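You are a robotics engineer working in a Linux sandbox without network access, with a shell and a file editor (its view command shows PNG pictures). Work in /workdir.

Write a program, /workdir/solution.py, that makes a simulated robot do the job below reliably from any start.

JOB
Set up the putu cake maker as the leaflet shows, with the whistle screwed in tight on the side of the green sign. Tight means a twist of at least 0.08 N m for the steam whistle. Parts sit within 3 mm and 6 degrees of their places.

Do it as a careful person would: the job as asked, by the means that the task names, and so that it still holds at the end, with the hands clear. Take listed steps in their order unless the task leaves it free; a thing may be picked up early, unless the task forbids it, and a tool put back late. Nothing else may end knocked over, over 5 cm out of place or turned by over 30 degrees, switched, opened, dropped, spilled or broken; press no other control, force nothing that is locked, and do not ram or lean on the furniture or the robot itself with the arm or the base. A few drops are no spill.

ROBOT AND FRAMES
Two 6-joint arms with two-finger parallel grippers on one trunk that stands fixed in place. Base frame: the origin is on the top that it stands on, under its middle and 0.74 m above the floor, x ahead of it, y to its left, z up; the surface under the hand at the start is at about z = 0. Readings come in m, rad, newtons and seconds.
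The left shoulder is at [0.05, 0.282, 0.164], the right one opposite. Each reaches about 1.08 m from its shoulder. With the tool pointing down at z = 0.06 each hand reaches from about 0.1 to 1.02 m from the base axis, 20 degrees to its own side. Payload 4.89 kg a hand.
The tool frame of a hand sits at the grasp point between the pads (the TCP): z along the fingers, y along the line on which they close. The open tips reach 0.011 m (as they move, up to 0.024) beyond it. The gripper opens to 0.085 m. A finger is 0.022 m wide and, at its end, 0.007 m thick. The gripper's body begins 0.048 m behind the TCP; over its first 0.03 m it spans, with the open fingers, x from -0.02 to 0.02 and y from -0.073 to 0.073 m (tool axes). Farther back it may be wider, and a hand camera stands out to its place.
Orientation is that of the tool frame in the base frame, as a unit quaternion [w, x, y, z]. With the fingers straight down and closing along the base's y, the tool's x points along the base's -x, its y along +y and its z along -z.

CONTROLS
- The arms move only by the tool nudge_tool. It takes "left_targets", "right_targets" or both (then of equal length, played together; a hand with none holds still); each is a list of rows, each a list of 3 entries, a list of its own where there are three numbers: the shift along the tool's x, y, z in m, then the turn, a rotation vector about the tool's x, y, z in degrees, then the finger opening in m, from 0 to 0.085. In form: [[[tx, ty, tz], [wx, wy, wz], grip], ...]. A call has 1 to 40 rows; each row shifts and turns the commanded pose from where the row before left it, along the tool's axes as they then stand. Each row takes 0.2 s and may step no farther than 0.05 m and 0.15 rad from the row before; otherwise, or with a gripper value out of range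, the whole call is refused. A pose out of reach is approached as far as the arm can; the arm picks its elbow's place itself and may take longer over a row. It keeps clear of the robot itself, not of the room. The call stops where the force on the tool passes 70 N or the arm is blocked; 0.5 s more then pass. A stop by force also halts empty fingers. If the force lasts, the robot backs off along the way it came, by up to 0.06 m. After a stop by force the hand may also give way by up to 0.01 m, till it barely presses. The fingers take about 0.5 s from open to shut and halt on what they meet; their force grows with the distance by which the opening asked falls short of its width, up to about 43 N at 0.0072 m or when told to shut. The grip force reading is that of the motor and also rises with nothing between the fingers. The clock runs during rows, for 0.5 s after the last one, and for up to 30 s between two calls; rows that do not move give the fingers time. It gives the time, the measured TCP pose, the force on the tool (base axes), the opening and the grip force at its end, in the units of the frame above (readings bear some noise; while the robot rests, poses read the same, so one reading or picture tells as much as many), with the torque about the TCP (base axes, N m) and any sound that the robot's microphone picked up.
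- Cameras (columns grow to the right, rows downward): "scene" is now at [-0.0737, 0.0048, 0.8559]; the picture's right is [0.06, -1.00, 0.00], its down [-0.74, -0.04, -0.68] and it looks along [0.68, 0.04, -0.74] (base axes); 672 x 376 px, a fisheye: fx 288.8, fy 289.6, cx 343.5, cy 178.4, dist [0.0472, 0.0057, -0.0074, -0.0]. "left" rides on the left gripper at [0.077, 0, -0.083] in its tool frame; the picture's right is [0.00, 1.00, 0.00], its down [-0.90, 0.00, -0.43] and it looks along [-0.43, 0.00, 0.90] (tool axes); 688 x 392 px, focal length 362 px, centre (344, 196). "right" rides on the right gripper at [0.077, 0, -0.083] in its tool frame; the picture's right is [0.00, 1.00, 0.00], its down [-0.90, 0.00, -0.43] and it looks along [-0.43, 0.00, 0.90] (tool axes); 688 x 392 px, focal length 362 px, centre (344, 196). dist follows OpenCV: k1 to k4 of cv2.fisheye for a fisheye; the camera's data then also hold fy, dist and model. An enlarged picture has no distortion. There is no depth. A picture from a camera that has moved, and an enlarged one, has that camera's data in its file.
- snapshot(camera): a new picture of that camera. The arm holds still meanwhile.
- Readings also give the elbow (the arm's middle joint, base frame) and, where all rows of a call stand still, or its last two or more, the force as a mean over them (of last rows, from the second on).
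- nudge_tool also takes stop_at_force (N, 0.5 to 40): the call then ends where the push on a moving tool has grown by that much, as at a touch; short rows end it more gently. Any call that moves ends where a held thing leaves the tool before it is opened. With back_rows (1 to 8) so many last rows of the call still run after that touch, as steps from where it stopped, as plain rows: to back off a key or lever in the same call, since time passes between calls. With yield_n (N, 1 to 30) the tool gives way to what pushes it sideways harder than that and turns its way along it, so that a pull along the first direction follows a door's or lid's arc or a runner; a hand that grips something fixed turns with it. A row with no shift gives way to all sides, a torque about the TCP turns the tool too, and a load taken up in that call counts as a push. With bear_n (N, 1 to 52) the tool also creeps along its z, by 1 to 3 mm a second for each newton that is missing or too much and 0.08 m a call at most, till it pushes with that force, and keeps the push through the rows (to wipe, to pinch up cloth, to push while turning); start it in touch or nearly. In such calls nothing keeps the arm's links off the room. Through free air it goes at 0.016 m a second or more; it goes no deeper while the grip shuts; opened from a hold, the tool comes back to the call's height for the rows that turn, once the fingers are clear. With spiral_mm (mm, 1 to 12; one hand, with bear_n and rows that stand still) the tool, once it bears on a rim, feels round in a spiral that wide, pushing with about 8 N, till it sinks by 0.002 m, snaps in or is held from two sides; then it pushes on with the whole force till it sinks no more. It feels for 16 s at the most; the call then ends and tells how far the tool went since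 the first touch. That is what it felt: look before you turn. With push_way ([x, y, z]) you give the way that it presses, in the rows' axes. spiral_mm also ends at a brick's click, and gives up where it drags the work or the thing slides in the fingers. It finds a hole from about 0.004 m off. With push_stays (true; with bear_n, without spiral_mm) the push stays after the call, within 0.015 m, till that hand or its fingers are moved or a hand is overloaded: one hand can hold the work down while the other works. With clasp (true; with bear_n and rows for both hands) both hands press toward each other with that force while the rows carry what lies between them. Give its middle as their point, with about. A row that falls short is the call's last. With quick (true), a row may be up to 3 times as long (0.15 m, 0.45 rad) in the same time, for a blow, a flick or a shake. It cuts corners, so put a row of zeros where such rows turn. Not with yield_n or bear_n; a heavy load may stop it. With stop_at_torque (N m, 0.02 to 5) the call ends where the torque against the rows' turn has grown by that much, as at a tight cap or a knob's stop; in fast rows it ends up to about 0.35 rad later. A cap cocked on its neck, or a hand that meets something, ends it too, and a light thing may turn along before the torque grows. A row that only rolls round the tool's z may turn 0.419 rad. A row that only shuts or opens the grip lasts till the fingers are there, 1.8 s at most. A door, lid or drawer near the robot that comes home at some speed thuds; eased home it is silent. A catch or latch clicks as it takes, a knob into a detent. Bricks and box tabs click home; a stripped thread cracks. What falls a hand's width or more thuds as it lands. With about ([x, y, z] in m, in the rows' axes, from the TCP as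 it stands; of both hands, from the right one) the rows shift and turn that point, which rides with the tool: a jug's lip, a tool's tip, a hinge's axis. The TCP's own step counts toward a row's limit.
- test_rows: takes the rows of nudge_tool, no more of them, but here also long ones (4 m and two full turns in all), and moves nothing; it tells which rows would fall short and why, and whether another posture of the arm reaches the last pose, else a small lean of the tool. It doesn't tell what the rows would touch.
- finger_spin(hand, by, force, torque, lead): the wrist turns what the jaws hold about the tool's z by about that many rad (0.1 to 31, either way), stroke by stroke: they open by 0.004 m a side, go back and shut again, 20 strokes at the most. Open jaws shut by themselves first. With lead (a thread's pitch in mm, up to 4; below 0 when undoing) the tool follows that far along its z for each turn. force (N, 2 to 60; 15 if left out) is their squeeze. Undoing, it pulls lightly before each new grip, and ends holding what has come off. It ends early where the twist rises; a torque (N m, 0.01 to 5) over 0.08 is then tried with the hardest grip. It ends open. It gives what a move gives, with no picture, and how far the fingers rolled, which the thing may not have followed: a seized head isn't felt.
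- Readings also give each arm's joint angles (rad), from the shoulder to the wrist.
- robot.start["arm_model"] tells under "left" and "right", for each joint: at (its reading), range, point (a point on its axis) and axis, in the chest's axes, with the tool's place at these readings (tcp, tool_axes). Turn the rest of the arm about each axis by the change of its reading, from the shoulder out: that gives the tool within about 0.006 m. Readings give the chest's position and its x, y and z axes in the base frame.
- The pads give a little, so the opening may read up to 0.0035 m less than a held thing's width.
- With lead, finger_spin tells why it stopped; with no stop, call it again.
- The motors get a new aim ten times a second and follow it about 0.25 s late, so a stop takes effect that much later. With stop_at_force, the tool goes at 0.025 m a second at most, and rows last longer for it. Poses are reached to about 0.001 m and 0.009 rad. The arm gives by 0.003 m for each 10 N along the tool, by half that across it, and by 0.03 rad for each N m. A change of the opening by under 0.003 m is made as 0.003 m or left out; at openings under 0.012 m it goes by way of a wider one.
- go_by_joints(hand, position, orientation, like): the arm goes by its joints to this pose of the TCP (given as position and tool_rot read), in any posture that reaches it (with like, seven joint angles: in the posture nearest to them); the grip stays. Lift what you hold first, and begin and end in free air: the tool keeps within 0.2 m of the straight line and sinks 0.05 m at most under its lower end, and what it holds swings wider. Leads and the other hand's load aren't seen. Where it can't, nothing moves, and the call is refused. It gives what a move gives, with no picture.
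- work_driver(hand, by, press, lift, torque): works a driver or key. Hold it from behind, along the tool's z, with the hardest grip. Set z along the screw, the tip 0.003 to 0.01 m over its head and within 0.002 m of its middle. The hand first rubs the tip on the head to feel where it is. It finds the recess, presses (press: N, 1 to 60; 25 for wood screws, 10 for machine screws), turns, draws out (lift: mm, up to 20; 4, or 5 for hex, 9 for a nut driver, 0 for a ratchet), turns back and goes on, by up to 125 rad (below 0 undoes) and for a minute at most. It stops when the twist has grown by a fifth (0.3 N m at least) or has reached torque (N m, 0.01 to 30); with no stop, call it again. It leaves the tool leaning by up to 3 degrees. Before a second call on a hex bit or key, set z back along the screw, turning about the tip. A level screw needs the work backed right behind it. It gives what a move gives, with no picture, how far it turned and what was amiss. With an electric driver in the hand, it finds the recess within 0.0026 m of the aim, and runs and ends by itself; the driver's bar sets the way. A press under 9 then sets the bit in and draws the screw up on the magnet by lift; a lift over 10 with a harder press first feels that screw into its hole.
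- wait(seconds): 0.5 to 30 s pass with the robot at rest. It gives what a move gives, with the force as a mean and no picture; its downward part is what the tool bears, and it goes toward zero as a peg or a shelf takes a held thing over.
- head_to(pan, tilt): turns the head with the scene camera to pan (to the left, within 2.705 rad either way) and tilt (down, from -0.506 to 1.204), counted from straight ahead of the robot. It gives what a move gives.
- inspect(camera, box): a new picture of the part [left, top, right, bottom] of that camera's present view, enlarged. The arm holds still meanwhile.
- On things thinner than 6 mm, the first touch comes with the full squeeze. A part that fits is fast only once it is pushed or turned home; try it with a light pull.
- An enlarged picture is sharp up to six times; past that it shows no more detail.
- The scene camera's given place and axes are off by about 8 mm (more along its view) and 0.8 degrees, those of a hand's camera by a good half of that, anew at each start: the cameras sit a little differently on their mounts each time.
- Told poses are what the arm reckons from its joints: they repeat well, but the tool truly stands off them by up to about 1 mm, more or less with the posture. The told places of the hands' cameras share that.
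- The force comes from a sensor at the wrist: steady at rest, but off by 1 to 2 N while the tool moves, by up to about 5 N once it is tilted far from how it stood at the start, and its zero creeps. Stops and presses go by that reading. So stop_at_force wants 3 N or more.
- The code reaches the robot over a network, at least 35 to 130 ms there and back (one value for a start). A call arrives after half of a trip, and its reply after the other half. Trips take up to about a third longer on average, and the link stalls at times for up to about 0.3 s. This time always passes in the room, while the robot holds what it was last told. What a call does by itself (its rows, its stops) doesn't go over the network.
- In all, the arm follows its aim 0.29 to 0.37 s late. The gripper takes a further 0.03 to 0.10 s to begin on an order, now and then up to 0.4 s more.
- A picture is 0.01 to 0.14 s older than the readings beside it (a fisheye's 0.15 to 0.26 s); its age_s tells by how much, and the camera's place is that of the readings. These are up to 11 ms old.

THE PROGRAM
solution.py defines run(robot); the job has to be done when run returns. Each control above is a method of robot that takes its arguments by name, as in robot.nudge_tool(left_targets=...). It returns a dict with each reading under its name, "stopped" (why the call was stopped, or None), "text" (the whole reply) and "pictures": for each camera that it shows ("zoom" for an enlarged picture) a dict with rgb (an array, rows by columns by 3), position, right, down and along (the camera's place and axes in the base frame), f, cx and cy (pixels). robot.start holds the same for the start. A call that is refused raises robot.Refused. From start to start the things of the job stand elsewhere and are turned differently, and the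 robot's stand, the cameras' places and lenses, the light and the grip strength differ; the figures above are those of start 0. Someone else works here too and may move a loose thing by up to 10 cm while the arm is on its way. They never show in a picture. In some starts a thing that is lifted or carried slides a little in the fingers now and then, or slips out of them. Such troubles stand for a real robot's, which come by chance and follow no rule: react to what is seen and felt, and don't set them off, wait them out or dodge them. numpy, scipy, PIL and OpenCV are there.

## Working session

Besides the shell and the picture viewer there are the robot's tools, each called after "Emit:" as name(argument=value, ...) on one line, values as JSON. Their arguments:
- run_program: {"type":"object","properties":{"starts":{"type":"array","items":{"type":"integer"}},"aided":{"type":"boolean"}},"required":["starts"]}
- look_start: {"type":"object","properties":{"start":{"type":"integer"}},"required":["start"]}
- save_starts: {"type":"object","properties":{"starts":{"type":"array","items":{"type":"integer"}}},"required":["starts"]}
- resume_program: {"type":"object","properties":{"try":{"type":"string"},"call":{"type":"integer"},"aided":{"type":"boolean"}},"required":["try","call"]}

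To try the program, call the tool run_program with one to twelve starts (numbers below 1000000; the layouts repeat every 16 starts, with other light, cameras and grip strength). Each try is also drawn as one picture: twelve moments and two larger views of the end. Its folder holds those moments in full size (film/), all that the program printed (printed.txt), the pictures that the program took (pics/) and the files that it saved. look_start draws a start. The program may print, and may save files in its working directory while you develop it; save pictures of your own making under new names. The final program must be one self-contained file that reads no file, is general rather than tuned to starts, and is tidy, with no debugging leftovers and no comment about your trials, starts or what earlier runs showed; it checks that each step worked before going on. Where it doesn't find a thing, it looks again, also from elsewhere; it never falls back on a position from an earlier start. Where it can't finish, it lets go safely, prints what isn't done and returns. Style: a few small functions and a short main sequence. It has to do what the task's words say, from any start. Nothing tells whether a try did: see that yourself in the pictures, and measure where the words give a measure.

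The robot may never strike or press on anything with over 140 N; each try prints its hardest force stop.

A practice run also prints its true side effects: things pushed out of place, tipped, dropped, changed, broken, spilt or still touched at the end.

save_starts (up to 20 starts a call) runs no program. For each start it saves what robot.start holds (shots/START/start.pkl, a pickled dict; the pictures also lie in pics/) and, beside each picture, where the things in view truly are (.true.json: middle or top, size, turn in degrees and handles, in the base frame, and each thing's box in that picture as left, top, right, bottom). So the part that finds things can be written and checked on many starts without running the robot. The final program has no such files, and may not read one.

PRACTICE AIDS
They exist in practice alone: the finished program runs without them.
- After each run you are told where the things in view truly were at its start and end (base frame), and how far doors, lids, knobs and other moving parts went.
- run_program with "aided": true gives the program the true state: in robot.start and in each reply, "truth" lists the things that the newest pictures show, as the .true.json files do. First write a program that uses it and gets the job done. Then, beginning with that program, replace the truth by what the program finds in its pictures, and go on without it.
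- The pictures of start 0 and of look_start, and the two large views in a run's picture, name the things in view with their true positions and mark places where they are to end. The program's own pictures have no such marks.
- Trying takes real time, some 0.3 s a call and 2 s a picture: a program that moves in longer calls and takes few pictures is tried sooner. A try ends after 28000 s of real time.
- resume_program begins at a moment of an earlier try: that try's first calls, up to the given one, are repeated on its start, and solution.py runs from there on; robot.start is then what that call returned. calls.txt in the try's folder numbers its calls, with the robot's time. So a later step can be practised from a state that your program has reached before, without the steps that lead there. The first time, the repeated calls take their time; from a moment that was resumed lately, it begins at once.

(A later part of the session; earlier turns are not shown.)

```bash
cd /workdir && sed -n 245,268p src/b_shapes.py; cat src/d_arm.py src/e_bench.py
```

```text
TABLE = Thing(Shape("table", [Box((-100, 740), (-760, 620), (-100, 0), 400)]), pose())
MAST = Thing(Shape("mast", [Rods((0 * Z, 0.9 * Z, 0.04)), Box((-50, 85), (-35, 35), (0, 110), 30)]), pose())
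PARTS = WHISTLE, NOZZLE, STRAINER, MOULD
# Tilts in degrees: of parts that lie flat, at which parts are looked for, and at which they may be put down.
LYING = {WHISTLE: 87, NOZZLE: 61, STRAINER: 105, MOULD: 90}
TILTS = {WHISTLE: (0, 87), NOZZLE: (0, 22, 42, 61, 180), STRAINER: (0, 35, 105, 180), MOULD: (0, 90)}
RESTS = {WHISTLE: (0, 87), NOZZLE: (0, 61, 100), STRAINER: (0, 35, 105), MOULD: (0, 90), LID: (0,)}


def assembled(seats):
    """The shape of the closed boiler with parts in these seats, in the lid's frame."""
    solids, edges = LID.solids + [Moved(solid, -3 * MM * Z) for solid in BOILER.solids], list(LID.edges)
    for seat in seats:
        solids += [Moved(solid, seat.place) for solid in seat.shape.solids]
        edges += [(points + seat.place, along) for points, along in seat.shape.edges]
    return Shape("maker", solids, edges, MIXED)


def tip(opening):
    """How far the finger tips reach beyond the TCP."""
    return np.sqrt((57.5 * MM) ** 2 - (opening / 2 - 5.5 * MM) ** 2) - 33 * MM


def on_fingers(opening, *drawings):


# ---------------------------------------------------------------- arms

DOWN, OPEN, SHOULDER = pose(turn=np.pi * Y), 0.085, 0.138


class Arm:
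    """One arm: its readings, its links, its moves and its camera."""

    def __init__(self, robot, side):
        self.robot, self.side, self.sign = robot, side, 1 if side == "left" else -1
        self.base = np.add(robot.start["arm_model"][side]["point"][0], robot.start["chest position"])
        self.home = pose((0.36, 0.286 * self.sign, 0.58), 15 * DEG * Y) @ DOWN
        self.opening, self.load, self.grip = OPEN, None, 0
        self.read(robot.start)
        told = robot.start["pictures"][side]
        camera = pose(told["position"], turn_of(np.c_[told["right"], told["down"], told["along"]]))
        self.mount = inverse(self.tool) @ camera

    def read(self, reply):
        w, *xyz = reply[f"{self.side}_tool_rot"]
        self.tool = pose(reply[f"{self.side}_position"], Rotation.from_quat([*xyz, w]).as_rotvec())
        self.width, self.force = reply[f"{self.side}_grip_width"], np.array(reply[f"{self.side}_ft_force"])
        return reply["stopped"]

    @property
    def held(self):
        return Thing(self.load.shape, self.tool @ self.load.pose)

    def posture(self, tool):
        """The links and the wrist's roll for this pose of the tool; no links if it is out of reach."""
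        along = tool[:3, 2]
        wrist = tool[:3, 3] - 0.242 * along
        out = (wrist - self.base)[:2]
        left = level(heading(out) + self.sign * np.arcsin(0.134 / max(norm(out), 0.134)) + np.pi / 2)
        inward, link = -self.sign * left, unit(np.cross(along, left))
        bend = wrist - 0.1 * link
        span = bend - 0.134 * inward - self.base
        roll = np.arctan2(tool[:3, 1] @ link, -tool[:3, 0] @ link)
        if norm(out) < 0.17 or not 0.2 < norm(span) < 0.805:
            return None, roll
        first = (0.425 ** 2 - 0.392 ** 2 + span @ span) / (2 * norm(span))
        elbow = self.base + first * unit(span) + np.sqrt(0.425 ** 2 - first ** 2) * unit(np.cross(span, left))
        shoulder = self.base + SHOULDER * inward
        return Rods((self.base - 0.08 * Z, self.base, 0.07), (self.base, shoulder, 0.06),
                    (shoulder, elbow + SHOULDER * inward, 0.08), (elbow + SHOULDER * inward, elbow, 0.07),
                    (elbow, self.base + span, 0.055), (self.base + span, bend, 0.053), (bend, wrist, 0.053),
                    (wrist, wrist + 0.08 * along, 0.05)), roll

    def burden(self, tool, opening, load=None):
        """The hand and its load, with the tool at this pose."""
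        return [Thing(hand(round(opening, 3)), tool)] + ([Thing(load.shape, tool @ load.pose)] if load else [])

    def body(self, tool, margin=0):
        """The hand, its load and the links, with the tool at this pose."""
        things, links = self.burden(tool, self.width, self.load), self.posture(tool)[0]
        if links:
            links.radii += margin
            things.append(Thing(Shape("arm", [links]), pose()))
        return things

    def strain(self, tool):
        """How far the tool is out of the range where the arm works with ease."""
        wrist = tool[..., :2, 3] - 0.242 * tool[..., :2, 2]
        return 3 * np.maximum(np.abs(norm(wrist - self.base[:2], axis=-1) - 0.42) - 0.08, 0)

    def stance(self, tool):
        """The tool's place, lean and yaw, with the yaw counted the way round that the wrist can go."""
        tilt, bearing = lean(-Z, tool[:3, 2]), heading(tool[:3, 3] - 0.242 * tool[:3, 2] - self.base)
        yaw, guess = heading(-(pose(turn=-tilt) @ tool)[:3, 0]), bearing - self.posture(tool)[1]
        return np.r_[tool[:3, 3], tilt, guess + (yaw - guess + np.pi) % (2 * np.pi) - np.pi]

    def glide(self, *poses, step=0.04):
        """Poses at short steps along straight lines, from just after the first of these to the last."""
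        stances, path = [self.stance(T) for T in poses], []
        for a, b in zip(stances, stances[1:]):
            change = b - a
            count = int(max(norm(change[:3]) / step, (norm(change[3:6]) + abs(change[6])) / 0.13)) + 1
            path += [pose(s[:3], s[3:6]) @ pose(turn=s[6] * Z) @ DOWN for s in np.linspace(a, b, count + 1)[1:]]
        return path

    def rows(self, path):
        steps = [inverse(a) @ b for a, b in zip([self.tool] + path, path)]
        return [[step[:3, 3].tolist(), (turn_of(step) / DEG).tolist(), float(self.opening)] for step in steps]

    def reaches(self, path):
        sparse = path[::-1][::len(path) // 40 + 1][::-1]
        try:
            reply = self.robot.test_rows(**{f"{self.side}_targets": self.rows(sparse)})
        except self.robot.Refused:
            return False
        return "every row is in reach" in reply["text"]

    def nudge(self, rows, **options):
        return self.read(self.robot.nudge_tool(**{f"{self.side}_targets": rows}, **options))

    def follow(self, path):
        """Runs along the path and comes to rest."""
        rows = self.rows(path + path[-1:])
        for first in range(0, len(rows), 40):
            if stopped := self.nudge(rows[first:first + 40]):
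                raise Trouble(f"the {self.side} arm was stopped: {stopped}")

    def move(self, goal, step=0.04):
        self.follow(self.glide(self.tool, goal, step=step))

    def feel(self, goal, step, force):
        """Moves to the goal, but stops at a touch. Returns why it stopped, if it did."""
        return self.nudge(self.rows(self.glide(self.tool, goal, step=step)), stop_at_force=force)

    def wiggle(self, way):
        """Presses lightly this way and feels round till the load sinks."""
        self.nudge(self.rows([self.tool]), bear_n=8, spiral_mm=3, push_way=(way @ self.tool[:3, :3]).tolist())

    def spin(self):
        """Gives what is between the fingers one turn inward. Returns whether it has come tight."""
        reply = self.robot.finger_spin(hand=self.side, by=2 * np.pi, force=20, torque=0.13, lead=1.5)
        return "torque asked for" in (self.read(reply) or "")

    def set_fingers(self, opening):
        self.opening = min(max(opening, 0), OPEN)
        self.nudge([[[0, 0, 0], [0, 0, 0], float(self.opening)]] * 2)

    def picture(self, about=None, size=None):
        """What the camera sees: all of it, or enlarged to show this much around a point."""
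        camera = self.tool @ self.mount
        if about is None:
            taken = self.robot.snapshot(camera=self.side)["pictures"][self.side]
        else:
            x, y, z = carried(inverse(camera), about)
            frame = np.array([688, 392])
            half = frame / 2 * np.clip(362 * size / z / frame[1], 1 / 6, 1)
            middle = np.clip(frame / 2 + 362 * np.array([x, y]) / z, half, frame - half)
            corners = np.r_[middle - half, middle + half].round().astype(int).tolist()
            taken = self.robot.inspect(camera=self.side, box=corners)["pictures"]["zoom"]
        whole, *rest = self.body(self.tool)
        covers = [Thing(Shape("fingers", whole.shape.solids[:6]), self.tool)] + rest
        return View(taken["rgb"], camera, taken["f"], (taken["cx"] - 0.5, taken["cy"] - 0.5), covers)

    def calibrate(self):
        """Finds where the camera truly sits on its mount, from how it sees the finger pads."""
        self.set_fingers(0.045)
        view = self.picture(carried(self.tool, 12 * MM * Z), 0.075)
        view.covers = []
        across = np.arange(-14, 14, 0.8)
        shifts = grid(across, across, np.arange(-24, 24, 2)) * MM @ view.camera[:3, :3].T
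        seen = search([view], [Thing(pads(self.width), self.tool)], shifts, 0.8 * MM, 12 * MM, 0.01, 6)
        self.set_fingers(OPEN)
        if seen.score < 0.6:
            raise Trouble(f"the {self.side} finger pads don't show clearly")
        self.mount = inverse(seen.pose) @ view.camera


# ---------------------------------------------------------------- moving among things

def between(a, b, wide=0.04):
    """The gap between two things, as long as it isn't wide."""
    gaps = [wide]
    if norm(a.middle - b.middle) < a.shape.radius + b.shape.radius + wide:
        for skin, other in (a.skin, b), (b.skin, a):
            near = skin[norm(skin - other.middle, axis=1) < other.shape.radius + wide]
            gaps.append(other.distance(near).min(initial=wide))
    return min(gaps)


def clearance(arm, obstacles, opening, load, tool):
    """How far the arm stays clear with its tool at this pose; below zero where it can't be."""
    links, roll = arm.posture(tool)
    if links is None or abs(roll) > 2.95:
        return -1
    burden, obstacles = arm.burden(tool, opening, load), obstacles + [MAST, TABLE]
    gap = 20 * (min((t.distance(links.centres) - links.radii).min() for t in obstacles + burden[1:]) - 6 * MM)
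    return gap if gap < 0 else min(gap, *(between(a, b) for a in burden for b in obstacles))


class Bench:
    """The things on the table, as last seen, and the two arms among them."""
    ATTITUDES = np.array([pose(turn=tilt * DEG * way[:3, 0]) @ spin @ DOWN for tilt in (0, 25, 50)
                          for way in spins(8 if tilt else 1) for spin in spins(8)])

    def __init__(self, robot):
        self.arms = [Arm(robot, "left"), Arm(robot, "right")]
        self.things, self.maker, self.filled, self.troubles = [], None, [], (Trouble, robot.Refused)
        self.mishaps, self.dice, self.dead_ends = 0, np.random.default_rng(0), []

    def varied(self, costs):
        """The costs, jumbled after mishaps so that the next try goes another way."""
        return costs + 0.4 * self.mishaps * self.dice.random(len(costs))

    def doubt(self, arm, tool):
        """A cost for how often the arm has found no way to a posture like this."""
        wrists = [carried(goal, -0.24 * Z) for other, goal in self.dead_ends if other is arm]
        count = sum(norm((carried(tool, -0.28 * Z) - wrist)[:2]) < 0.05 for wrist in wrists)
        return 3 * count if count < 2 else np.inf

    def all(self, *shapes):
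        return [thing for thing in self.things if thing.shape in shapes]

    def set_filled(self, seats):
        """Takes note of which seats on the lid hold their parts."""
        self.filled, self.maker.shape = seats, assembled(seats)

    def holder(self):
        return next((arm for arm in self.arms if arm.load), None)

    def other(self, arm):
        return self.arms[arm is self.arms[0]]

    def without(self, thing):
        return [other for other in self.things if other is not thing]

    def on_board(self, but):
        """The other things, with only the stands of the board."""
        stands = Shape("stands", BOARD.solids[1:])
        return [Thing(stands, thing.pose) if thing.shape is BOARD else thing for thing in self.without(but)]

    def obstacles(self, arm, but=None):
        """What the arm has to keep clear of once the other arm is at home."""
        other = self.other(arm)
        return self.without(but) + other.body(other.home, 0.02)

    def routes(self, arm, goal):
        """Ways to the goal, in legs: up, across and down."""
        low = [min(t.skin[:, 2].min() for t in arm.burden(T, arm.opening, arm.load)) for T in (arm.tool, goal)]
        direct = [0] if norm((goal - arm.tool)[:2, 3]) < 0.03 else []
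        for hub, height in product((None, 0.3, 0.45), direct + [0.11, 0.15, 0.2, 0.25, 0.31]):
            first, last = (shifted(T, max(height - z, 0) * Z) for T, z in zip((arm.tool, goal), low))
            via = [shifted(DOWN, [hub, (first[1, 3] + last[1, 3]) / 2, max(first[2, 3], last[2, 3])])] if hub else []
            yield [(arm.tool, first), (first, *via, last), (last, goal)]

    def travel(self, arm, goal):
        """Takes the arm to the goal by the first route that is clear. The other arm makes way."""
        other = self.other(arm)
        if goal is not arm.home:
            self.park(other)
        gap = partial(clearance, arm, self.things + other.body(other.tool), max(arm.width, arm.opening), arm.load)
        ends = [(end, max(min(gap(end), 15 * MM) - 3 * MM, least))
                for end, least in ((arm.tool, -2), (goal, -2 if goal is arm.home else MM))]

        def clear(tool):
            """Near its ends, the route may come as close to things as they do."""
            return gap(tool) > min(20 * MM, *(need + 0.15 * norm((tool - end)[:2, 3]) for end, need in ends))

        for route in self.routes(arm, goal):
            legs = [arm.glide(*leg) for leg in route]
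            path = [T for leg in legs for T in leg + leg[-1:] * (len(leg) > 1)]
            if all(map(clear, path)) and arm.reaches(path):
                return arm.follow(path)
        self.dead_ends.append((arm, goal))
        raise Trouble(f"the {arm.side} arm has no clear way")

    def reaches(self, arm, goal):
        """Whether the robot lets the arm go straight on to the goal."""
        reached = arm.reaches(arm.glide(arm.tool, goal))
        self.dead_ends += [] if reached else [(arm, goal)]
        return reached

    def park(self, arm):
        if apart(arm.tool, arm.home)[0] > 0.02:
            self.travel(arm, arm.home)

    def face(self, point, distance, side=Z):
        """Brings a camera to look at the point from about that side. Returns its arm."""
        options, costs = list(product(self.arms, self.ATTITUDES)), []
        obstacles = {arm: self.obstacles(arm) for arm in self.arms}
        for k, (arm, attitude) in enumerate(options):
            camera = attitude @ arm.mount
            tool = shifted(attitude, point - carried(camera, distance * Z))
            options[k] = arm, tool
            costs.append(3 * angle(-camera[:3, 2], side) + 0.4 * apart(tool, DOWN)[1] + arm.strain(tool) + bool(arm.load))

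        def surcharge(k):
            arm, tool = options[k]
            if clearance(arm, obstacles[arm], OPEN, arm.load, tool) < 0.03:
                return np.inf
            covers = [t for t in obstacles[arm] + arm.body(tool)[1:] + [MAST] if t.distance(point) > 15 * MM]
            eye, near = (tool @ arm.mount)[:3, 3], point + 0.04 * around(1, 1) + 0.04 * unit(side)
            return 6 * np.any([thing.hides(eye, near) for thing in covers], 0).mean()

        for k, _ in islice(by_cost(self.varied(np.array(costs)), surcharge), 6):
            with suppress(Trouble):
                self.travel(*options[k])
                return options[k][0]
        raise Trouble("no camera gets a view")

    def picture(self, arm, about=None, size=None):
        other = self.other(arm)
        return arm.picture(about, size).among(other.body(other.tool))
```

```bash
cd /workdir && cat src/f_survey.py src/g_plan.py
```

```text
# ---------------------------------------------------------------- finding things

ASLANT = Z - 0.6 * X
SPOTS = np.insert([(0.2, -0.15), (0.38, 0.22), (0.38, -0.4), (0.42, -0.1), (0.2, 0.2), (0.22, -0.42), (0.55, -0.4),
                   (0.4, 0.45), (0.1, -0.05), (0.4, -0.62)], 2, 0, 1)
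# How high a large thing's origin is, how it may be turned (degrees), and its range in x and in y.
WHERE = {BOARD: ([0], range(-105, -74), (0.2, 0.5), (-0.4, 0.2)),
         LEAFLET: ([0], range(-110, -69, 2), (0.5, 0.8), (-0.5, 0.5)),
         LID: ([0.024], range(0, 180, 4), (0.05, 0.65), (-0.55, 0.4)),
         BOILER: ([0.087], range(0, 180, 4), (0.05, 0.6), (-0.55, 0.4))}


def find_large(bench, views, shape, heights, yaws, xs, ys):
    """Finds a large thing that stands about level. Adds views from elsewhere as long as it doesn't show."""
    middle, give = [np.mean(xs), np.mean(ys), heights[0]], np.array([1, 1, 1 if heights[0] else 0.01])
    others = [thing for thing in bench.things if thing.shape is not shape]
    guesses = [Thing(shape, pose(middle, yaw * DEG * Z)) for yaw in yaws]
    shifts = grid(np.arange(*xs, 8 * MM), np.arange(*ys, 8 * MM), heights) - middle
    for spot in SPOTS[:7]:
        if len(views) > 1:
            thing = search([view.besides(others) for view in views], guesses, shifts, 8 * MM,
                           12 * MM * give, 0.05 * give[[2, 2, 0]], 8)
            if thing.score > FOUND:
                return thing
        views.append(bench.picture(bench.face(spot, 0.55)))
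    raise Trouble(f"the {shape.name} isn't in sight")


def find_again(bench, view, thing):
    """Finds a large thing that has been moved or has fallen."""
    (x, y, z), yaw, views = thing.pose[:3, 3], heading(thing.pose[:3, 0]) / DEG, [view]
    heights, turn = ([0.024, 0.06, 0.097], 90) if thing.shape is LID else ([z], 24)
    thing.pose = find_large(bench, views, thing.shape, heights, yaw + np.arange(-turn, turn, 4),
                            (x - 0.14, x + 0.14), (y - 0.14, y + 0.14)).pose
    if thing.shape is LID:
        turn_to_hole(views, thing)


def turn_to_hole(views, lid):
    """Gives the lid the one of its two turns that has the whistle's hole where the pictures show a dark spot."""
    def darkness(turn):
        rim, middle = (carried(turn, ring(radius, 0, 0, WHISTLE_HOLE)[0]) for radius in (9, 2))
        return sum(np.log((np.median(view.colours(rim)) + 8) / (np.median(view.colours(middle)) + 8))
                   for view in views if view.shows(rim).all())
    lid.pose = max(lid.pose @ spins(2), key=darkness)


def turn_to_sign(bench):
    """Looks at the boiler's long walls till the green sign shows, and gives it the turn that agrees."""
    boiler, wall = bench.maker, grid(np.arange(-75, 76, 3), [-55], np.arange(-52, -20, 2)) * MM
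    for slope in (0.6, 0.6, 1.0, 1.0):
        sign = carried(boiler.pose, wall)
        arm = bench.face(sign.mean(0), 0.35, Z - slope * boiler.pose[:3, 1])
        view = bench.picture(arm).among(bench.things)
        red, green, blue = view.colours(sign)[view.shows(sign)].T
        if np.sum(green > 1.15 * np.maximum(red, blue) + 3) > 0.2 * len(green) + 30:
            return
        boiler.pose = boiler.pose @ pose(turn=np.pi * Z)
    raise Trouble("the green sign isn't in sight")


def levelled(thing):
    """The thing's pose if it stood level on the board."""
    return pose([*thing.pose[:2, 3], 12 * MM - thing.shape.skin[:, 2].min()], heading(thing.pose[:3, 0]) * Z)


def sight(bench, views, least=0.8 * FOUND):
    """Fits the maker's pose anew."""
    maker, step = bench.maker, 1.5 * MM
    poses = [levelled(maker) @ pose(turn=yaw * DEG * Z) for yaw in (0, -2, 2, -4, 4)] + [maker.pose]
    fit = track([view.among(bench.without(maker)) for view in views], [Thing(maker.shape, T) for T in poses],
                around(15 * MM, step), step, np.array([4, 4, 1]) * MM, np.array([0.004, 0.004, 0.03]))
    if fit.score < least:
        raise Trouble(f"the {maker.shape.name} is no longer where it was")
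    maker.pose = fit.pose


def measure(bench, boiler):
    """Fits the boiler's pose closely, as the lid will hide it."""
    arm = bench.face(boiler.pose[:3, 3], 0.3)
    sight(bench, [bench.picture(arm, carried(boiler.pose, x * X), 0.16) for x in (-0.08, 0.08)], 0.5)


def gone(bench, view, thing):
    """Whether the view shows the thing's place without the thing."""
    view = view.among(bench.without(thing))
    return view.outline(thing)[2] == 1 and not refine([view], thing, 2 * MM, 2 * MM, 0.03).credible


def settled(view, part, things):
    """If the part lies flat on the table, the board or the lid, that tells its tilt and its distance best."""
    error = LYING.get(part.shape, 360) * DEG - angle(part.axis, Z)
    flat = Thing(part.shape, turned(part.pose, error * unit(np.cross(Z, part.axis)), part.middle))
    tops = [12 * MM] + [thing.pose[2, 3] for thing in things if LID.solids[0] in thing.shape.solids]
    floor = max([z for z in tops for t in things if t.distance(np.r_[part.middle[:2], z - MM]) < 0], default=0)
    sunk, ray = floor - flat.skin[:, 2].min(), view.eye - part.middle
    if abs(error) < 8 * DEG and -4 * MM < sunk < 15 * MM:
        return Thing(part.shape, shifted(flat.pose, sunk * ray / ray[2]), part.score)
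    return part


def scan(bench, spot, side=Z):
    """Looks down at a spot and brings up to date which small parts lie around it."""
    arm = bench.face(spot, 0.48, side)
    whole, tried = bench.picture(arm), []
    feet = np.array([arm.base for arm in bench.arms] + [MAST.middle])

    def within(place, reach):
        return place[0] > 0.02 and norm((place - spot)[:2]) < reach and norm((place - feet)[:, :2], axis=1).min() > 0.105

    for part in bench.all(*PARTS):
        if within(part.middle, 0.25) and gone(bench, whole, part):
            if not recheck(bench, bench.picture(arm, part.middle, 0.14), part):
                bench.things.remove(part)
    while len(tried) < 16:
        fresh = [place for place in whole.besides(bench.things).strange_places()
                 if within(place, 0.3) and all(norm(place - old) > 0.025 for old in tried)]
        if not fresh:
            return
        tried.append(fresh[0])
        view = bench.picture(arm, fresh[0] + 0.02 * unit(whole.eye - fresh[0]), 0.14)
        part = settled(view, identify(view.besides(bench.things), fresh[0]), bench.things)
        solid = [thing for thing in bench.things if thing.shape is not BOARD or part.axis[2] < 0.9]
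        free = all(between(part, t) > (-4 if t.shape in PARTS or part.score < FOUND else -9) * MM for t in solid)
        if part.credible and within(part.middle, 0.35) and free:
            bench.things.append(part)


def look_again(bench, spot):
    """Brings up to date what is known of all things around a spot."""
    view = bench.picture(bench.face(spot, 0.48))
    for thing in [bench.maker, *bench.all(LID)]:
        if gone(bench, view, thing):
            find_again(bench, view, thing)
    scan(bench, spot)


def survey(bench):
    """Finds everything on the table."""
    bench.things, views = [], [bench.picture(arm) for arm in bench.arms]
    views.append(bench.picture(bench.face(SPOTS[0], 0.55)))
    for shape, where in WHERE.items():
        bench.things.append(find_large(bench, views, shape, *where))
    board, _, lid, boiler = bench.things
    turn_to_hole(views, lid)
    for x in (0.28, 0, -0.28):
        with suppress(Trouble):
            scan(bench, carried(board.pose, [x, 0.03, 0]))
    bench.maker = boiler


def recheck(bench, view, thing, reach=15 * MM, likely=()):
    """Fits the thing's pose anew, starting also from other likely poses. Returns whether it is still about there."""
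    others, step = bench.without(thing), max(2 * MM, thing.shape.radius / 60)
    guesses, turn = [Thing(thing.shape, T) for T in (*likely, thing.pose)], 0.1 if thing.shape in PARTS else 0.02
    fit = track([view.among(others)], guesses, around(reach, step), step, 4 * MM, turn)
    if thing.shape in PARTS and fit.score < 0.45:
        place = view.on_level(view.pixels(thing.middle), thing.skin[:, 2].min())
        fit = best([polish(view.among(others), fit), identify(view.besides(others), place, [thing.shape], 0.03)])
    thing.pose, thing.score = (settled(view, fit, others) if fit.credible else thing).pose, fit.score
    return fit.credible


# ---------------------------------------------------------------- planning

@dataclass(eq=False)
class Seat:
    """Where a part belongs: its place on a thing, how deep it goes in and how far short of that it may be let go."""
    shape: Shape
    place: np.ndarray
    depth: float
    short: float
    on: Thing
    turns: np.ndarray

    @property
    def poses(self):
        return self.on.pose @ pose(self.place) @ self.turns

    def offset(self, part):
        return self.on.local(part.middle) - self.place - part.shape.middle

    def holds(self, part):
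        """Whether the part is in the seat, as far as a picture can tell."""
        slack = 2 if self.shape is WHISTLE else 1
        return np.all(np.abs(self.offset(part)) < np.array([2.5, 2.5, 4]) * MM * slack) and (
            apart(self.poses, part.pose)[1].min() < 10 * DEG * slack)


@dataclass(eq=False)
class Grasp:
    """The tool's pose in a part's frame, and the part's width there."""
    pose: np.ndarray
    width: float
    cost: float = 0.0


# How high up a part is gripped, how wide it is there, how far the tips may reach past that point (mm), and a cost.
GRIPS = {BOILER: [(-12, 3, 10, 0)],
         LID: [(14, 22, 10, 0)],
         WHISTLE: [(47, 19, 14, 0), (43, 19, 5, 1.4), (22, 16, 5, 2)],
         NOZZLE: [(33.75, 45, 11, 0), (4, 15, 4, 3)],
         STRAINER: [(11, 27, 5.5, 0), (1, 37, 7, 0.2), (17, 27, 4, 1.5)],
         MOULD: [(45, 38, 18, 0), (15, 38, 18, 0)]}
BACK, ROOM, MOST_LEAN = pose(-0.08 * Z), 14 * MM, 64 * DEG


@lru_cache(maxsize=None)
def grasps(shape):
    """All ways to grip a round part across its axis or end to end, the lid by its knob and the boiler by a wall."""
    walls = [turn @ pose(53.5 * MM * Y) @ spin for turn, spin in product(spins(2), repeat=2)]
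    found, frames = [], {BOILER: walls, LID: pose(KNOB * MM * Y) @ spins(24)}.get(shape, spins(24))
    for (height, width, bite, cost), less, slant in product(GRIPS[shape], (0, 2.5, 6, 10), range(-165, 181, 15)):
        G = pose(height * MM * Z, slant * DEG * Y) @ DOWN @ pose(((bite - less) * MM - tip(width * MM)) * Z)
        if bite - less > 2 and between(Thing(hand((width + 2) * MM), frames[0] @ G), Thing(shape, pose())) > 0.6 * MM:
            found += [Grasp(frame @ G, width * MM, cost + 2 * less / bite) for frame in frames]
    if length := {WHISTLE: 59 * MM, MOULD: 60 * MM}.get(shape):
        ends = pose(shape.middle, np.pi / 2 * X) @ pose((5 * MM - tip(length)) * Z)
        found += [Grasp(frame @ ends @ spin, length, 3) for frame in frames for spin in spins(2)]
    return found


def awkwardness(arm, tools):
    """A cost for each pose of the tool: for its lean, its turn and its reach."""
    tilt = np.arccos(np.clip(-tools[:, 2, 2], -1, 1))
    cost = 0.5 * tilt + 1.5 * tilt ** 2 + 0.1 * (1 + tools[:, 0, 0]) + arm.strain(tools)
    return np.where(tilt < MOST_LEAN, cost, np.inf)


class Planner:
    """Weighs up grasps and ways to put a part down, as things stand now."""

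    def __init__(self, bench, part=None):
        self.bench, self.known = bench, {}
        self.obstacles = {arm: bench.obstacles(arm, part) for arm in bench.arms}

    def risk(self, arm, tool, opening, load=None):
        """A cost for how near the arm comes to things at this pose and on its ways to and from it."""
        key = arm, opening, (tool.round(4) + 0).tobytes()
            gap = partial(clearance, arm, self.obstacles[arm], opening)
            ways = [(None, tool @ BACK)] + [(load if z > 0.03 else None, shifted(tool, z * Z)) for z in (0.012, 0.04, 0.1)]
            fits = abs(arm.posture(tool)[1]) < 2.6 and gap(None, tool) > 0.8 * MM
            least = min(gap(*way) for way in ways) if fits else 0
            self.known[key] = max(12 * MM / least - 1, 0) + self.bench.doubt(arm, tool) if least > 2 * MM else np.inf

    def way(self, arm, grasp, seat):
        """The number of the best of the seat's poses for a part held like this, and its cost."""
        tools, load = pose(seat.short * Z) @ seat.poses @ grasp.pose, Thing(seat.shape, inverse(grasp.pose))

        def surcharge(k):
            risk = self.risk(arm, tools[k], grasp.width + 8 * MM, load)
            return max(risk, self.risk(arm, tools[k], grasp.width)) if risk < np.inf else risk

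        return next(by_cost(awkwardness(arm, tools), surcharge), (None, np.inf))

    def grasp(self, part, seat):
        """The arm and the grasp that best take the part to the seat, if any does."""
        choices = grasps(part.shape)
        tools = part.pose @ np.array([grasp.pose for grasp in choices])
        upright = (-seat.poses[:, 2] @ inverse(part.pose) @ tools[:, :, 2].T).max(0)
        extra = [grasp.cost for grasp in choices] + np.where(upright > np.cos(MOST_LEAN), 2 * (1 - upright), np.inf)
        options = list(product(self.bench.arms, range(len(choices))))

        def surcharge(k):
            arm, n = options[k]
            risk = self.risk(arm, tools[n], choices[n].width + ROOM)
            return risk + self.way(arm, choices[n], seat)[1] if risk < np.inf else risk

        costs = np.concatenate([awkwardness(arm, tools) + extra for arm in self.bench.arms])
        for k, _ in by_cost(self.bench.varied(costs), surcharge):
            return options[k][0], choices[options[k][1]]
        return None


def seats_on(maker):
    """The seats on the lid, in the leaflet's order."""
    either_end = np.concatenate([spins(24), spins(24) @ pose(60 * MM * Z, np.pi * X)])
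    rows = (NOZZLE, -14, 14, 6, spins(24)), (STRAINER, 14, 11, 7.5, spins(24)), (MOULD, 16, 20, 5, either_end)
    return [Seat(WHISTLE, np.array([0, WHISTLE_HOLE, -9]) * MM, 9 * MM, 6 * MM, maker, spins(24))] + [
        Seat(shape, np.array([x, 0, z]) * MM, depth * MM, short * MM, maker, turns)
        for shape, z, depth, short, turns in rows for x in HOLES]


def roomy_place(bench, boiler):
    """The nearest place to drag the boiler to where it is well on the board and no shoulder can meet the maker."""
    def gaps(shape, frame, points):
        near = points[norm(points - frame[:3, 3], axis=1) < 0.35]
        return Thing(shape, frame).distance(near - shifts[..., None, :]).min(-1, initial=1)

    board, = bench.all(BOARD)
    flat = levelled(boiler)
    shifts = spins(36)[:, None, :3, 0] * np.arange(0, 0.16, 5 * MM)[:, None]
    sweeps = np.concatenate([arm.base + SHOULDER * spins(72)[:, :3, 0] for arm in bench.arms])
    shoulders = np.min([gaps(assembled(seats_on(boiler)), T @ pose(3 * MM * Z), sweeps) for T in flat @ spins(2)], 0)
    room = np.min([gaps(BOILER, flat, thing.skin) for thing in bench.on_board(boiler) + [MAST]], 0)
    places = board.local(flat[:3, 3] + shifts)
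    costs = norm(shifts, axis=-1) + sum(weight * np.maximum(lack, 0) for weight, lack in (
        (20, 0.092 - shoulders), (5, np.abs(places[..., 1]) - 0.135), (1, 0.025 - room)))
    costs[np.minimum.accumulate(room, 1) < min(10 * MM, room[0, 0] - MM)] = np.inf
    turn = pose(turn=turn_of(inverse(board.pose) @ flat))
    return Seat(BOILER, places.reshape(-1, 3)[costs.argmin()], 0, 0, board, turn[None])


def resting_places(bench, part):
    """Ways to put the part on a free place of the board, the most upright first."""
    board, = bench.all(BOARD)
    spots = grid(np.arange(-380, 381, 20), np.arange(-120, 121, 20), [12]) * MM
    above = carried(board.pose, spots) + 0.04 * Z
    room = np.min([thing.distance(above) + 0.03 * (thing.shape in PARTS) for thing in bench.on_board(part)], 0)
    merit = np.minimum(room, 0.085) - 0.2 * norm(above - [0.4, -0.05, 0.05], axis=1)
    for tilt in [*RESTS[part.shape], angle(part.axis, Z) / DEG] if part.shape in RESTS else []:
        lying = pose(turn=tilt * DEG * Y) @ pose(-part.shape.middle)
        lying = shifted(lying, -Thing(part.shape, lying).skin[:, 2].min() * Z)
        turns = (spins(12 if tilt else 1)[:, None] @ lying @ spins(24)).reshape(-1, 4, 4)
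        yield Seat(part.shape, spots[merit.argmax()], 0, 3 * MM, board, turns)
```

```bash
cd /workdir && cat src/h_steps.py src/i_job.py src/y_run.py src/z_debug.py
```

```text
# ---------------------------------------------------------------- taking and placing

def close_in(arm, goal):
    """Moves the open fingers forward to the goal, unless they touch something before they are about there."""
    arm.move(goal @ pose(-0.045 * Z))
    if arm.feel(goal, 0.005, 5) and apart(arm.tool, goal)[0] > 3.5 * MM:
        arm.move(goal @ BACK)
        raise Trouble("the fingers met something")


def reach_for(bench, part, seat):
    """Brings open fingers around the part, looking at it anew on the way. Returns the arm and its grasp, if any.

    The grasp is one that takes the part to the seat, or else to where it is easier to take."""
    for _ in range(4):
        planner, targets = Planner(bench, part), chain([seat], resting_places(bench, part))
        arm, grasp = next(filter(None, (planner.grasp(part, target) for target in targets)), (None, None))
        if not arm:
            return None, None
        arm.opening, expected = grasp.width + ROOM, part.pose
        bench.travel(arm, part.pose @ grasp.pose @ (BACK @ BACK if part.shape is BOILER else BACK))
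        if not recheck(bench, bench.picture(arm, part.middle, 2 * part.shape.radius + 0.05), part):
            raise Trouble(f"the {part.shape.name} is no longer where it was")
        goal = part.pose @ grasp.pose
        near = np.all(np.less(apart(part.pose, expected), (12 * MM, 8 * DEG)))
        if near and Planner(bench, part).risk(arm, goal, arm.opening) < np.inf and bench.reaches(arm, goal):
            close_in(arm, goal)
            return arm, grasp
    raise Trouble(f"the {part.shape.name} doesn't look the same twice")


def grip(bench, part, seat):
    """Grips the part on its way to the seat. Returns the arm, unless there is no way."""
    arm, grasp = reach_for(bench, part, seat)
    if arm:
        arm.set_fingers(0)
        if abs(arm.width - grasp.width) > min(4 * MM, 0.6 * grasp.width):
            let_go(arm, grasp.width + ROOM)
            raise Trouble(f"the fingers missed the {part.shape.name}")
    return arm


def lift(bench, arm, part):
    bench.things.remove(part)
    arm.load, arm.grip = Thing(part.shape, inverse(arm.tool) @ part.pose), arm.width
    arm.move(shifted(arm.tool, 0.05 * Z), 0.015)


def let_go(arm, opening):
    arm.set_fingers(opening)
    arm.load = None
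    arm.move(arm.tool @ BACK, 0.02)


def check_load(arm, view):
    """Fits the load's pose in the fingers anew, as it may have slid."""
    view.covers = [cover for cover in view.covers if cover.shape is not arm.load.shape]
    held, steps = arm.held, np.arange(-16, 17, 1.5) * MM
    guesses = [Thing(held.shape, turned(held.pose, a * DEG * arm.tool[:3, 1], arm.tool[:3, 3])) for a in (0, -9, 9)]
    fit = track([view], guesses, grid(steps, [0], steps) @ arm.tool[:3, :3].T, 1.5 * MM, 3 * MM, 0.05)
    fit = polish(view, fit) if fit.score < 0.42 else fit
    if fit.score < 0.8 * FOUND:
        raise Trouble(f"the {held.shape.name} doesn't show in the fingers")
    arm.load.pose = inverse(arm.tool) @ fit.pose


def put(bench, arm, seat):
    """Lowers the load into the seat and lets go once it rests there. Returns the part, unless there is no way."""
    def above(height):
        return shifted(seat.poses[k] @ inverse(arm.load.pose), height * seat.on.axis)

    def lacking():
        return (arm.tool - above(0))[:3, 3] @ seat.on.axis

    for _ in range(3):
        k, _ = Planner(bench).way(arm, Grasp(inverse(arm.load.pose), arm.grip), seat)
        if k is None:
            break
        bench.travel(arm, above(seat.depth + 0.035))
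        view = bench.picture(arm, carried(seat.poses[k], 0.03 * Z), 2 * seat.shape.radius + 0.09)
        if seat.on.shape not in (BOARD, BOILER):
            sight(bench, [view])
        check_load(arm, view)
        if Planner(bench).risk(arm, above(seat.short), arm.grip) < np.inf and bench.reaches(arm, above(0)):
            arm.move(above(seat.depth + 5 * MM), 0.015)
            arm.move(above(seat.depth + 4 * MM))
            touched = arm.feel(above(-5 * MM), 0.001, 4)
            if seat.short < lacking() < seat.depth + 3 * MM:
                touched = arm.feel(shifted(arm.tool, -(lacking() + 5 * MM) * seat.on.axis), 0.001, 7)
            if seat.short < lacking() < seat.depth + 3 * MM:
                arm.wiggle(-seat.on.axis)
            if not touched or lacking() > seat.short:
                arm.move(above(seat.depth + 0.02), 0.015)
                raise Trouble(f"the {seat.shape.name} doesn't go in")
            bench.things.append(arm.held)
            let_go(arm, arm.grip + 8 * MM)
            return bench.things[-1]
    return None


def sits(bench, arm, part, seat):
    """Looks whether the part sits in its seat."""
    view = bench.picture(arm, part.middle, 2 * part.shape.radius + 0.08)
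    if seat.shape is not LID:
        sight(bench, [view])
    seated = seat.poses[apart(seat.poses, part.pose)[1].argmin()]
    return recheck(bench, view, part, 8 * MM, [seated]) and seat.holds(part)


def screw_in(bench, whistle, seat):
    """Grips the whistle in line with its hole and turns it till it is tight."""
    height = seat.on.local(whistle.pose[:3, 3])[2] - seat.place[2] + 33 * MM + tip(19 * MM)
    planner, grasp = Planner(bench, whistle), Grasp(pose(height * Z) @ DOWN, 19 * MM)
    arm = min(bench.arms, key=lambda arm: planner.way(arm, grasp, seat)[1] - apart(arm.tool, arm.home)[0])
    k, arm.opening = planner.way(arm, grasp, seat)[0], grasp.width + ROOM
    if k is None:
        raise Trouble("there is no way to turn the whistle")
    bench.travel(arm, seat.poses[k] @ grasp.pose @ BACK)
    sight(bench, [bench.picture(arm, seat.poses[k][:3, 3], 0.16)])
    close_in(arm, seat.poses[k] @ grasp.pose)
    tight = any(arm.spin() for _ in range(6))
    let_go(arm, grasp.width + ROOM)
    whistle.pose = seat.poses[k]
    if not (sits(bench, arm, whistle, seat) and tight and (whistle.pose - seat.poses[k])[:3, 3] @ seat.on.axis < 2.5 * MM):
        raise Trouble("the whistle isn't screwed home")


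# ---------------------------------------------------------------- the job

def candidates(bench, seat):
    """The loose parts for this seat, with those on the maker first. Looks for more if there are none."""
    for side, spot in product((Z, ASLANT), [seat.poses[0][:3, 3], *SPOTS]):
        if parts := bench.all(seat.shape):
            return sorted(parts, key=lambda part: (-min(part.score, FOUND), bench.maker.distance(part.middle) > 0.04,
                                                   part.axis[2] < 0.9, norm(seat.offset(part))))
        with suppress(Trouble):
            scan(bench, spot, side)
    raise Defeat(f"a {seat.shape.name} is nowhere in sight")


def fetch(bench, seat):
    """Picks up a part for the seat, or else to put it where it is easier to take. Returns the arm."""
    for part in candidates(bench, seat):
        if arm := grip(bench, part, seat):
            lift(bench, arm, part)
            return arm
        view = bench.picture(bench.face(part.middle, 0.25), part.middle, 2 * part.shape.radius + 0.07)
        if not recheck(bench, view, part) and part.shape in PARTS:
            bench.things.remove(part)
    raise Trouble(f"there is no way to grip a {seat.shape.name}")


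def set_down(bench, arm):
    """Puts the load on a free place of the board."""
    if not any(put(bench, arm, rest) for rest in resting_places(bench, arm.held)):
        raise Trouble(f"there is no place for the {arm.load.shape.name}")


def seated(bench, seat):
    """The part that sits in the seat already. It is looked for if one was left there or may have fallen in."""
    there = [part for part in bench.all(seat.shape) if norm(seat.offset(part)) < 0.025]
    if not there and seat.shape in PARTS and (bench.mishaps or not bench.all(seat.shape)):
        there = [Thing(seat.shape, seat.poses[0])]
        bench.things += there
    for part in there:
        if sits(bench, bench.face(part.middle, 0.25, ASLANT), part, seat):
            return part
        if part.shape in PARTS and not part.credible:
            bench.things.remove(part)
    return None


def bring(bench, seat):
    """Brings a part to the seat, by way of the board if need be, and sees that it sits there. Returns the part."""
    if seat.shape is LID and all(norm(seat.offset(lid)) > 0.1 for lid in bench.all(LID)):
        measure(bench, seat.on)
    for _ in range(5):
        arm = bench.holder() or fetch(bench, seat)
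        if part := put(bench, arm, seat):
            if sits(bench, arm, part, seat):
                return part
            raise Trouble(f"the {seat.shape.name} doesn't sit")
        set_down(bench, arm)
    raise Trouble(f"no arm gets the {seat.shape.name} to its place")


def fill(bench, seat):
    """Fits a part in the seat. From then on it counts as a piece of the maker."""
    part = seated(bench, seat)
    blocked = any(norm(seat.offset(other)) < 0.025 for other in bench.all(seat.shape))
    if bench.holder() and (blocked or bench.mishaps % 3 == 2):
        set_down(bench, bench.holder())
    part = part or bring(bench, seat)
    if seat.shape is WHISTLE:
        screw_in(bench, part, seat)
    if seat.shape is LID:
        bench.maker.pose = part.pose
    bench.things.remove(part)
    bench.set_filled(bench.filled + [seat] * (seat.shape is not LID))


def make_room(bench):
    """If the boiler stands near a shoulder or on the board's edge, drags it clear."""
    boiler, seat = bench.maker, roomy_place(bench, bench.maker)
    if norm(seat.poses[0][:2, 3] - boiler.pose[:2, 3]) > 7 * MM and (arm := grip(bench, boiler, seat)):
        hold = inverse(arm.tool) @ boiler.pose
        stopped = arm.feel(seat.poses[0] @ inverse(hold), 0.008, 20)
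        boiler.pose = arm.tool @ hold
        let_go(arm, 0.02)
        if stopped:
            raise Trouble("the boiler doesn't slide")


def recover(bench):
    """Frees the arm that was at work and looks where things are now."""
    arm = max(bench.arms, key=lambda arm: apart(arm.tool, arm.home)[0])
    spot = carried(arm.tool, 0.05 * Z) * [1, 1, 0]
    arm.move(shifted(arm.tool, 0.04 * Z), 0.015)
    if arm.load and arm.width < arm.grip - 5 * MM:
        bench.things += [Thing(LID, pose(spot + 0.024 * Z))] * (arm.load.shape is LID)
        arm.load = None
    arm.set_fingers(0 if arm.load else OPEN)
    if bench.maker:
        look_again(bench, spot)


def persist(bench, step, *arguments):
    """Takes a step, and after each mishap looks round and takes it again."""
    bench.dead_ends = []
    for bench.mishaps in range(8):
        try:
            return step(bench, *arguments)
        except bench.troubles as trouble:
            print(f"Mishap: {(reason := trouble)}.")
            with suppress(*bench.troubles):
                recover(bench)
    raise Defeat(reason)


def get_ready(bench):
    """Raises the arms and calibrates their cameras, against another background if need be."""
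    for arm in bench.arms:
        arm.move(shifted(arm.tool, (arm.home[2, 3] - 0.08 - arm.tool[2, 3]) * Z))
    for arm in bench.arms:
        bench.travel(arm, arm.home)
        arm.move(arm.home @ pose(turn=0.3 * np.sin(2 * bench.mishaps) * Z))
        arm.calibrate()


def set_up(bench):
    with suppress(Defeat):
        persist(bench, make_room)
    persist(bench, turn_to_sign)
    persist(bench, fill, Seat(LID, 3 * MM * Z, 10 * MM, 4.5 * MM, bench.maker, spins(1)))
    seats = seats_on(bench.maker)
    for seat in seats:
        persist(bench, fill, seat)
    for seat in seats[-4:]:
        bench.set_filled([other for other in seats if other is not seat])
        persist(bench, fill, seat)


def withdraw(bench, arm):
    """Empties the hand, on a free place or else on what lies below it, and parks the arm."""
    with suppress(*bench.troubles):
        if arm.load:
            set_down(bench, arm)
    with suppress(*bench.troubles):
        if arm.load:
            arm.feel(shifted(arm.tool, -arm.tool[2, 3] * Z), 0.025, 4)
            let_go(arm, arm.grip + ROOM)
        bench.park(arm)


def run(robot):
    bench = Bench(robot)
    try:
        persist(bench, get_ready)
        persist(bench, survey)
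        set_up(bench)
        print("The putu cake maker is set up.")
    except Defeat as reason:
        print(f"Not done: {reason}. On the lid so far: {[seat.shape.name for seat in bench.filled]}.")
    for arm in sorted(bench.arms, key=lambda arm: not arm.load):
        withdraw(bench, arm)


# ================================================================ development only
import pickle, time, builtins, traceback
T0 = time.time(); LOG = []; CALLS = [0]; TRUTH = [None]; SPY = [None]; TXT = []; EVENTS = []
def note(*a):
    TXT.append('c%d t%.0f p%d ' % (CALLS[0], SPY[0].t if SPY[0] else 0, len(LOG) - 1) + ' '.join(str(x) for x in a))
def print(*a):
    note('##', *a); EVENTS.append('c%d p%d ' % (CALLS[0], len(LOG) - 1) + ' '.join(map(str, a)).replace('Mishap: ', '').replace('the ', '').replace('; commanded pose is now measured one', '').replace(' arm was stopped:', '').replace('stopped in ', ''))
def show(t):
    return "%s %s tilt %.0f yaw %.1f score %.2f" % (t.shape.name, (t.middle * 1e3).round(1), angle(t.axis, Z) / DEG, heading(t.pose[:3, 0]) / DEG, t.score)
def vs_truth(t):
    c = [u for u in TRUTH[0] or [] if t.shape.name.replace('maker', 'lid') in u['name'] and 'leaflet' not in u['name']]
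    if not c: return ''
    m = carried(t.pose, LID.middle) if t.shape.name == 'maker' else t.middle
    u = min(c, key=lambda u: norm(m - u['centre']))
    return 'err %s (true tilt %d)' % (((m - u['centre']) * 1e3).round(1), u['tilt'])
def pack(t):
    return (t.shape.name, t.pose, t.score) + (([(s.shape.name, s.place) for s in BENCH[0].filled],) if t.shape.name == 'maker' else ())
BENCH = [None]
_picture = Bench.picture
def picture(self, arm, about=None, size=None):
    BENCH[0] = self
    v = _picture(self, arm, about, size)
    o = self.other(arm)
    LOG.append(dict(png=cv2.imencode('.png', v.rgb[:, :, ::-1])[1], camera=v.camera, f=v.f, centre=v.centre, side=arm.side, tool=arm.tool, width=arm.width,
                    load=pack(arm.load) if arm.load else None, other=(o.tool, o.width), about=about, size=size, things=[pack(t) for t in self.things], fits=[], call=CALLS[0], truth=TRUTH[0]))
    return v
Bench.picture = picture
def wrap(name, after=None, before=None):
    f = globals()[name]
    def g(*a, **k):
        s = before(*a, **k) if before else None
        try:
            r = f(*a, **k)
        except Trouble as e:
            note(name, 'raised', e); raise
        if after: after(r, s, *a, **k)
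        return r
    globals()[name] = g
def fitted(t):
    if LOG: LOG[-1]['fits'].append(pack(t))
wrap('identify', lambda r, s, view, place, *a: (fitted(r), note('identify', (place * 1e3).round(), '->', show(r), vs_truth(r))))
wrap('find_again', before=lambda bench, view, thing: note('find again', thing.shape.name))
def wrapm(name):
    f = getattr(Arm, name)
    def g(arm, *a, **k):
        T = arm.tool; r = f(arm, *a, **k)
        if arm.load or r: note('  ', name, 'went', ((arm.tool - T)[:3, 3] * 1e3).round(1), 'short of goal', ((arm.tool - a[0])[:3, 3] * 1e3).round(1) if name == 'feel' else SPY[0].text, arm.force)
        return r
    setattr(Arm, name, g)
wrapm('feel'); wrapm('wiggle')
wrap('find_large', lambda r, s, *a: (fitted(r), note('large', show(r), vs_truth(r))))
wrap('recheck', lambda r, s, bench, view, thing, *a: (fitted(thing), note('recheck', r, show(thing), 'moved', ((thing.pose - s)[:3, 3] * 1e3).round(1), '%.1f deg' % (apart(thing.pose, s)[1] / DEG), vs_truth(thing))), lambda bench, view, thing, *a: thing.pose)
def after_load(r, s, arm, view):
    t = arm.burden(arm.tool, 0, arm.load)[1]; t.score = rated([view], t).score; fitted(t)
    note('load', show(t), 'slid', ((carried(arm.load.pose, t.shape.middle) - carried(s, t.shape.middle)) * 1e3).round(1), '%.1f deg' % (angle(arm.load.axis, s[:3, 2]) / DEG), vs_truth(t))
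wrap('check_load', after_load, lambda arm, view: arm.load.pose.copy())
wrap('reach_for', lambda r, s, bench, part, choose: note('no grasp') if not r[0] else note('reached', r[0].side, 'lean %.0f' % (angle(r[0].tool[:3, 2], -Z) / DEG), 'grasp', (r[1].pose[:3, 3] * 1e3).round(1), 'slant %.0f' % (angle(r[1].pose[:3, 2], -Z) / DEG), 'w', r[1].width))
wrap('lift', lambda _, s, bench, r, part: note('took', r.load.shape.name, 'grip %.1f -> %.1f' % (r.grip * 1e3, r.width * 1e3)))
wrap('put', lambda r, s, bench, arm, seat: note('put', seat.shape.name, 'REST' if not seat.depth else '', (seat.place * 1e3).round(), None if r is None else ((r.pose - seat.poses[0])[:3, 3] * 1e3).round(1)))
wrap('sits', lambda r, s, bench, arm, part, seat: note('sits', r, ((part.middle - carried(seat.poses[0], part.shape.middle)) * 1e3).round(1), '%.1f deg' % (angle(part.axis, seat.on.axis) / DEG)))
wrap('scan', lambda r, s, bench, spot, *a: note('scanned', (spot * 1e3).round(), ''.join(sorted(t.shape.name[0] for t in bench.all(*PARTS)))))
wrap('survey', lambda r, s, bench: [note('   ', show(t)) for t in bench.things])
wrap('sight', lambda r, s, bench, views, *a: (fitted(t := rated([v.among(bench.without(bench.maker)) for v in views], bench.maker)), note('sight', show(t), 'moved', ((t.pose - s)[:3, 3] * 1e3).round(1), '%.1f deg' % (apart(t.pose, s)[1] / DEG), vs_truth(t))), lambda bench, *a: bench.maker.pose)
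wrap('fill', before=lambda bench, seat: note('======== fill', seat.shape.name))
DROPS, MAXDROPS, SEED, MAXEVENTS, MAXTIME = dict(whistle=.6, nozzle=.15, strainer=.45), 4, 0, 10, 3000
class Spy:
    def __init__(s, robot): s.r = robot; s.start = robot.start; s.Refused = robot.Refused; s.t = 0; SPY[0] = s; s.drops = 0; s.rng = np.random.default_rng(int(robot.start['pictures']['scene']['rgb'].sum()) + SEED)
    def __getattr__(s, name):
        def call(**k):
            if len(EVENTS) > MAXEVENTS + s.drops or time.time() - T0 > MAXTIME: raise RuntimeError('dev limit')
            dropped = False
            key = 'left_targets' if 'left_targets' in k else 'right_targets'
            if name == 'nudge_tool' and len(k) == 1 and BENCH[0] and (a := BENCH[0].holder()) and a.side in key and len(k[key]) > 8 and s.drops < MAXDROPS and s.rng.random() < DROPS.get(a.load.shape.name, 0):
                n = int(s.rng.integers(1, min(len(k[key]), 12))); s.drops += 1; dropped = True
                k = {key: k[key][:n] + [[k[key][n][0], k[key][n][1], a.grip + 0.012]] + [[[0, 0, 0], [0, 0, 0], a.grip + 0.012]] * 2 + [[[0, 0, 0], [0, 0, 0], 0]] * 2}
            r = getattr(s.r, name)(**k)
            if dropped: r = dict(r, stopped='TESTDROP ' + a.load.shape.name)
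            CALLS[0] += 1; s.t = r.get('t', s.t); TRUTH[0] = r.get('truth')
            if name == 'test_rows' and 'every row is in reach' not in r['text']: note('  test_rows:', r['text'][:300])
            side = k.get('hand') or ('left' if 'left_targets' in k else 'right')
            s.text = ' '.join(l for l in r['text'].split('\n') if not l.startswith(('left_', 'right_', 'chest', 'head', 't:')))[:260]
            if r.get('stopped') and 'as much as was asked' not in r['stopped']: note('  ', name, 'stopped:', r['stopped'], r[side + '_ft_force'], r[side + '_ft_torque'])
            if name == 'finger_spin': note('  spin', s.text, r[side + '_position'], r[side + '_grip_width'])
            for key in r:
                if 'sound' in key and r[key]: print(key, r[key])
            return r
        return call
_run = run
def run(robot):
    t0 = time.time(); c0 = time.process_time(); spy = Spy(robot)
    try:
        _run(spy)
    except Exception:
        builtins.print(traceback.format_exc()[-500:] if 'dev limit' not in traceback.format_exc()[-30:] else 'DEV LIMIT')
    finally:
        builtins.print('; '.join(EVENTS)[:900])
        builtins.print('real %.0f s, cpu %.0f s, sim %.0f s, calls %d, pictures %d' % (time.time() - t0, time.process_time() - c0, spy.t, CALLS[0], len(LOG)))
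        pickle.dump(LOG, open('log.pkl', 'wb')); open('log.txt', 'w').write('\n'.join(TXT) + '\n')
```

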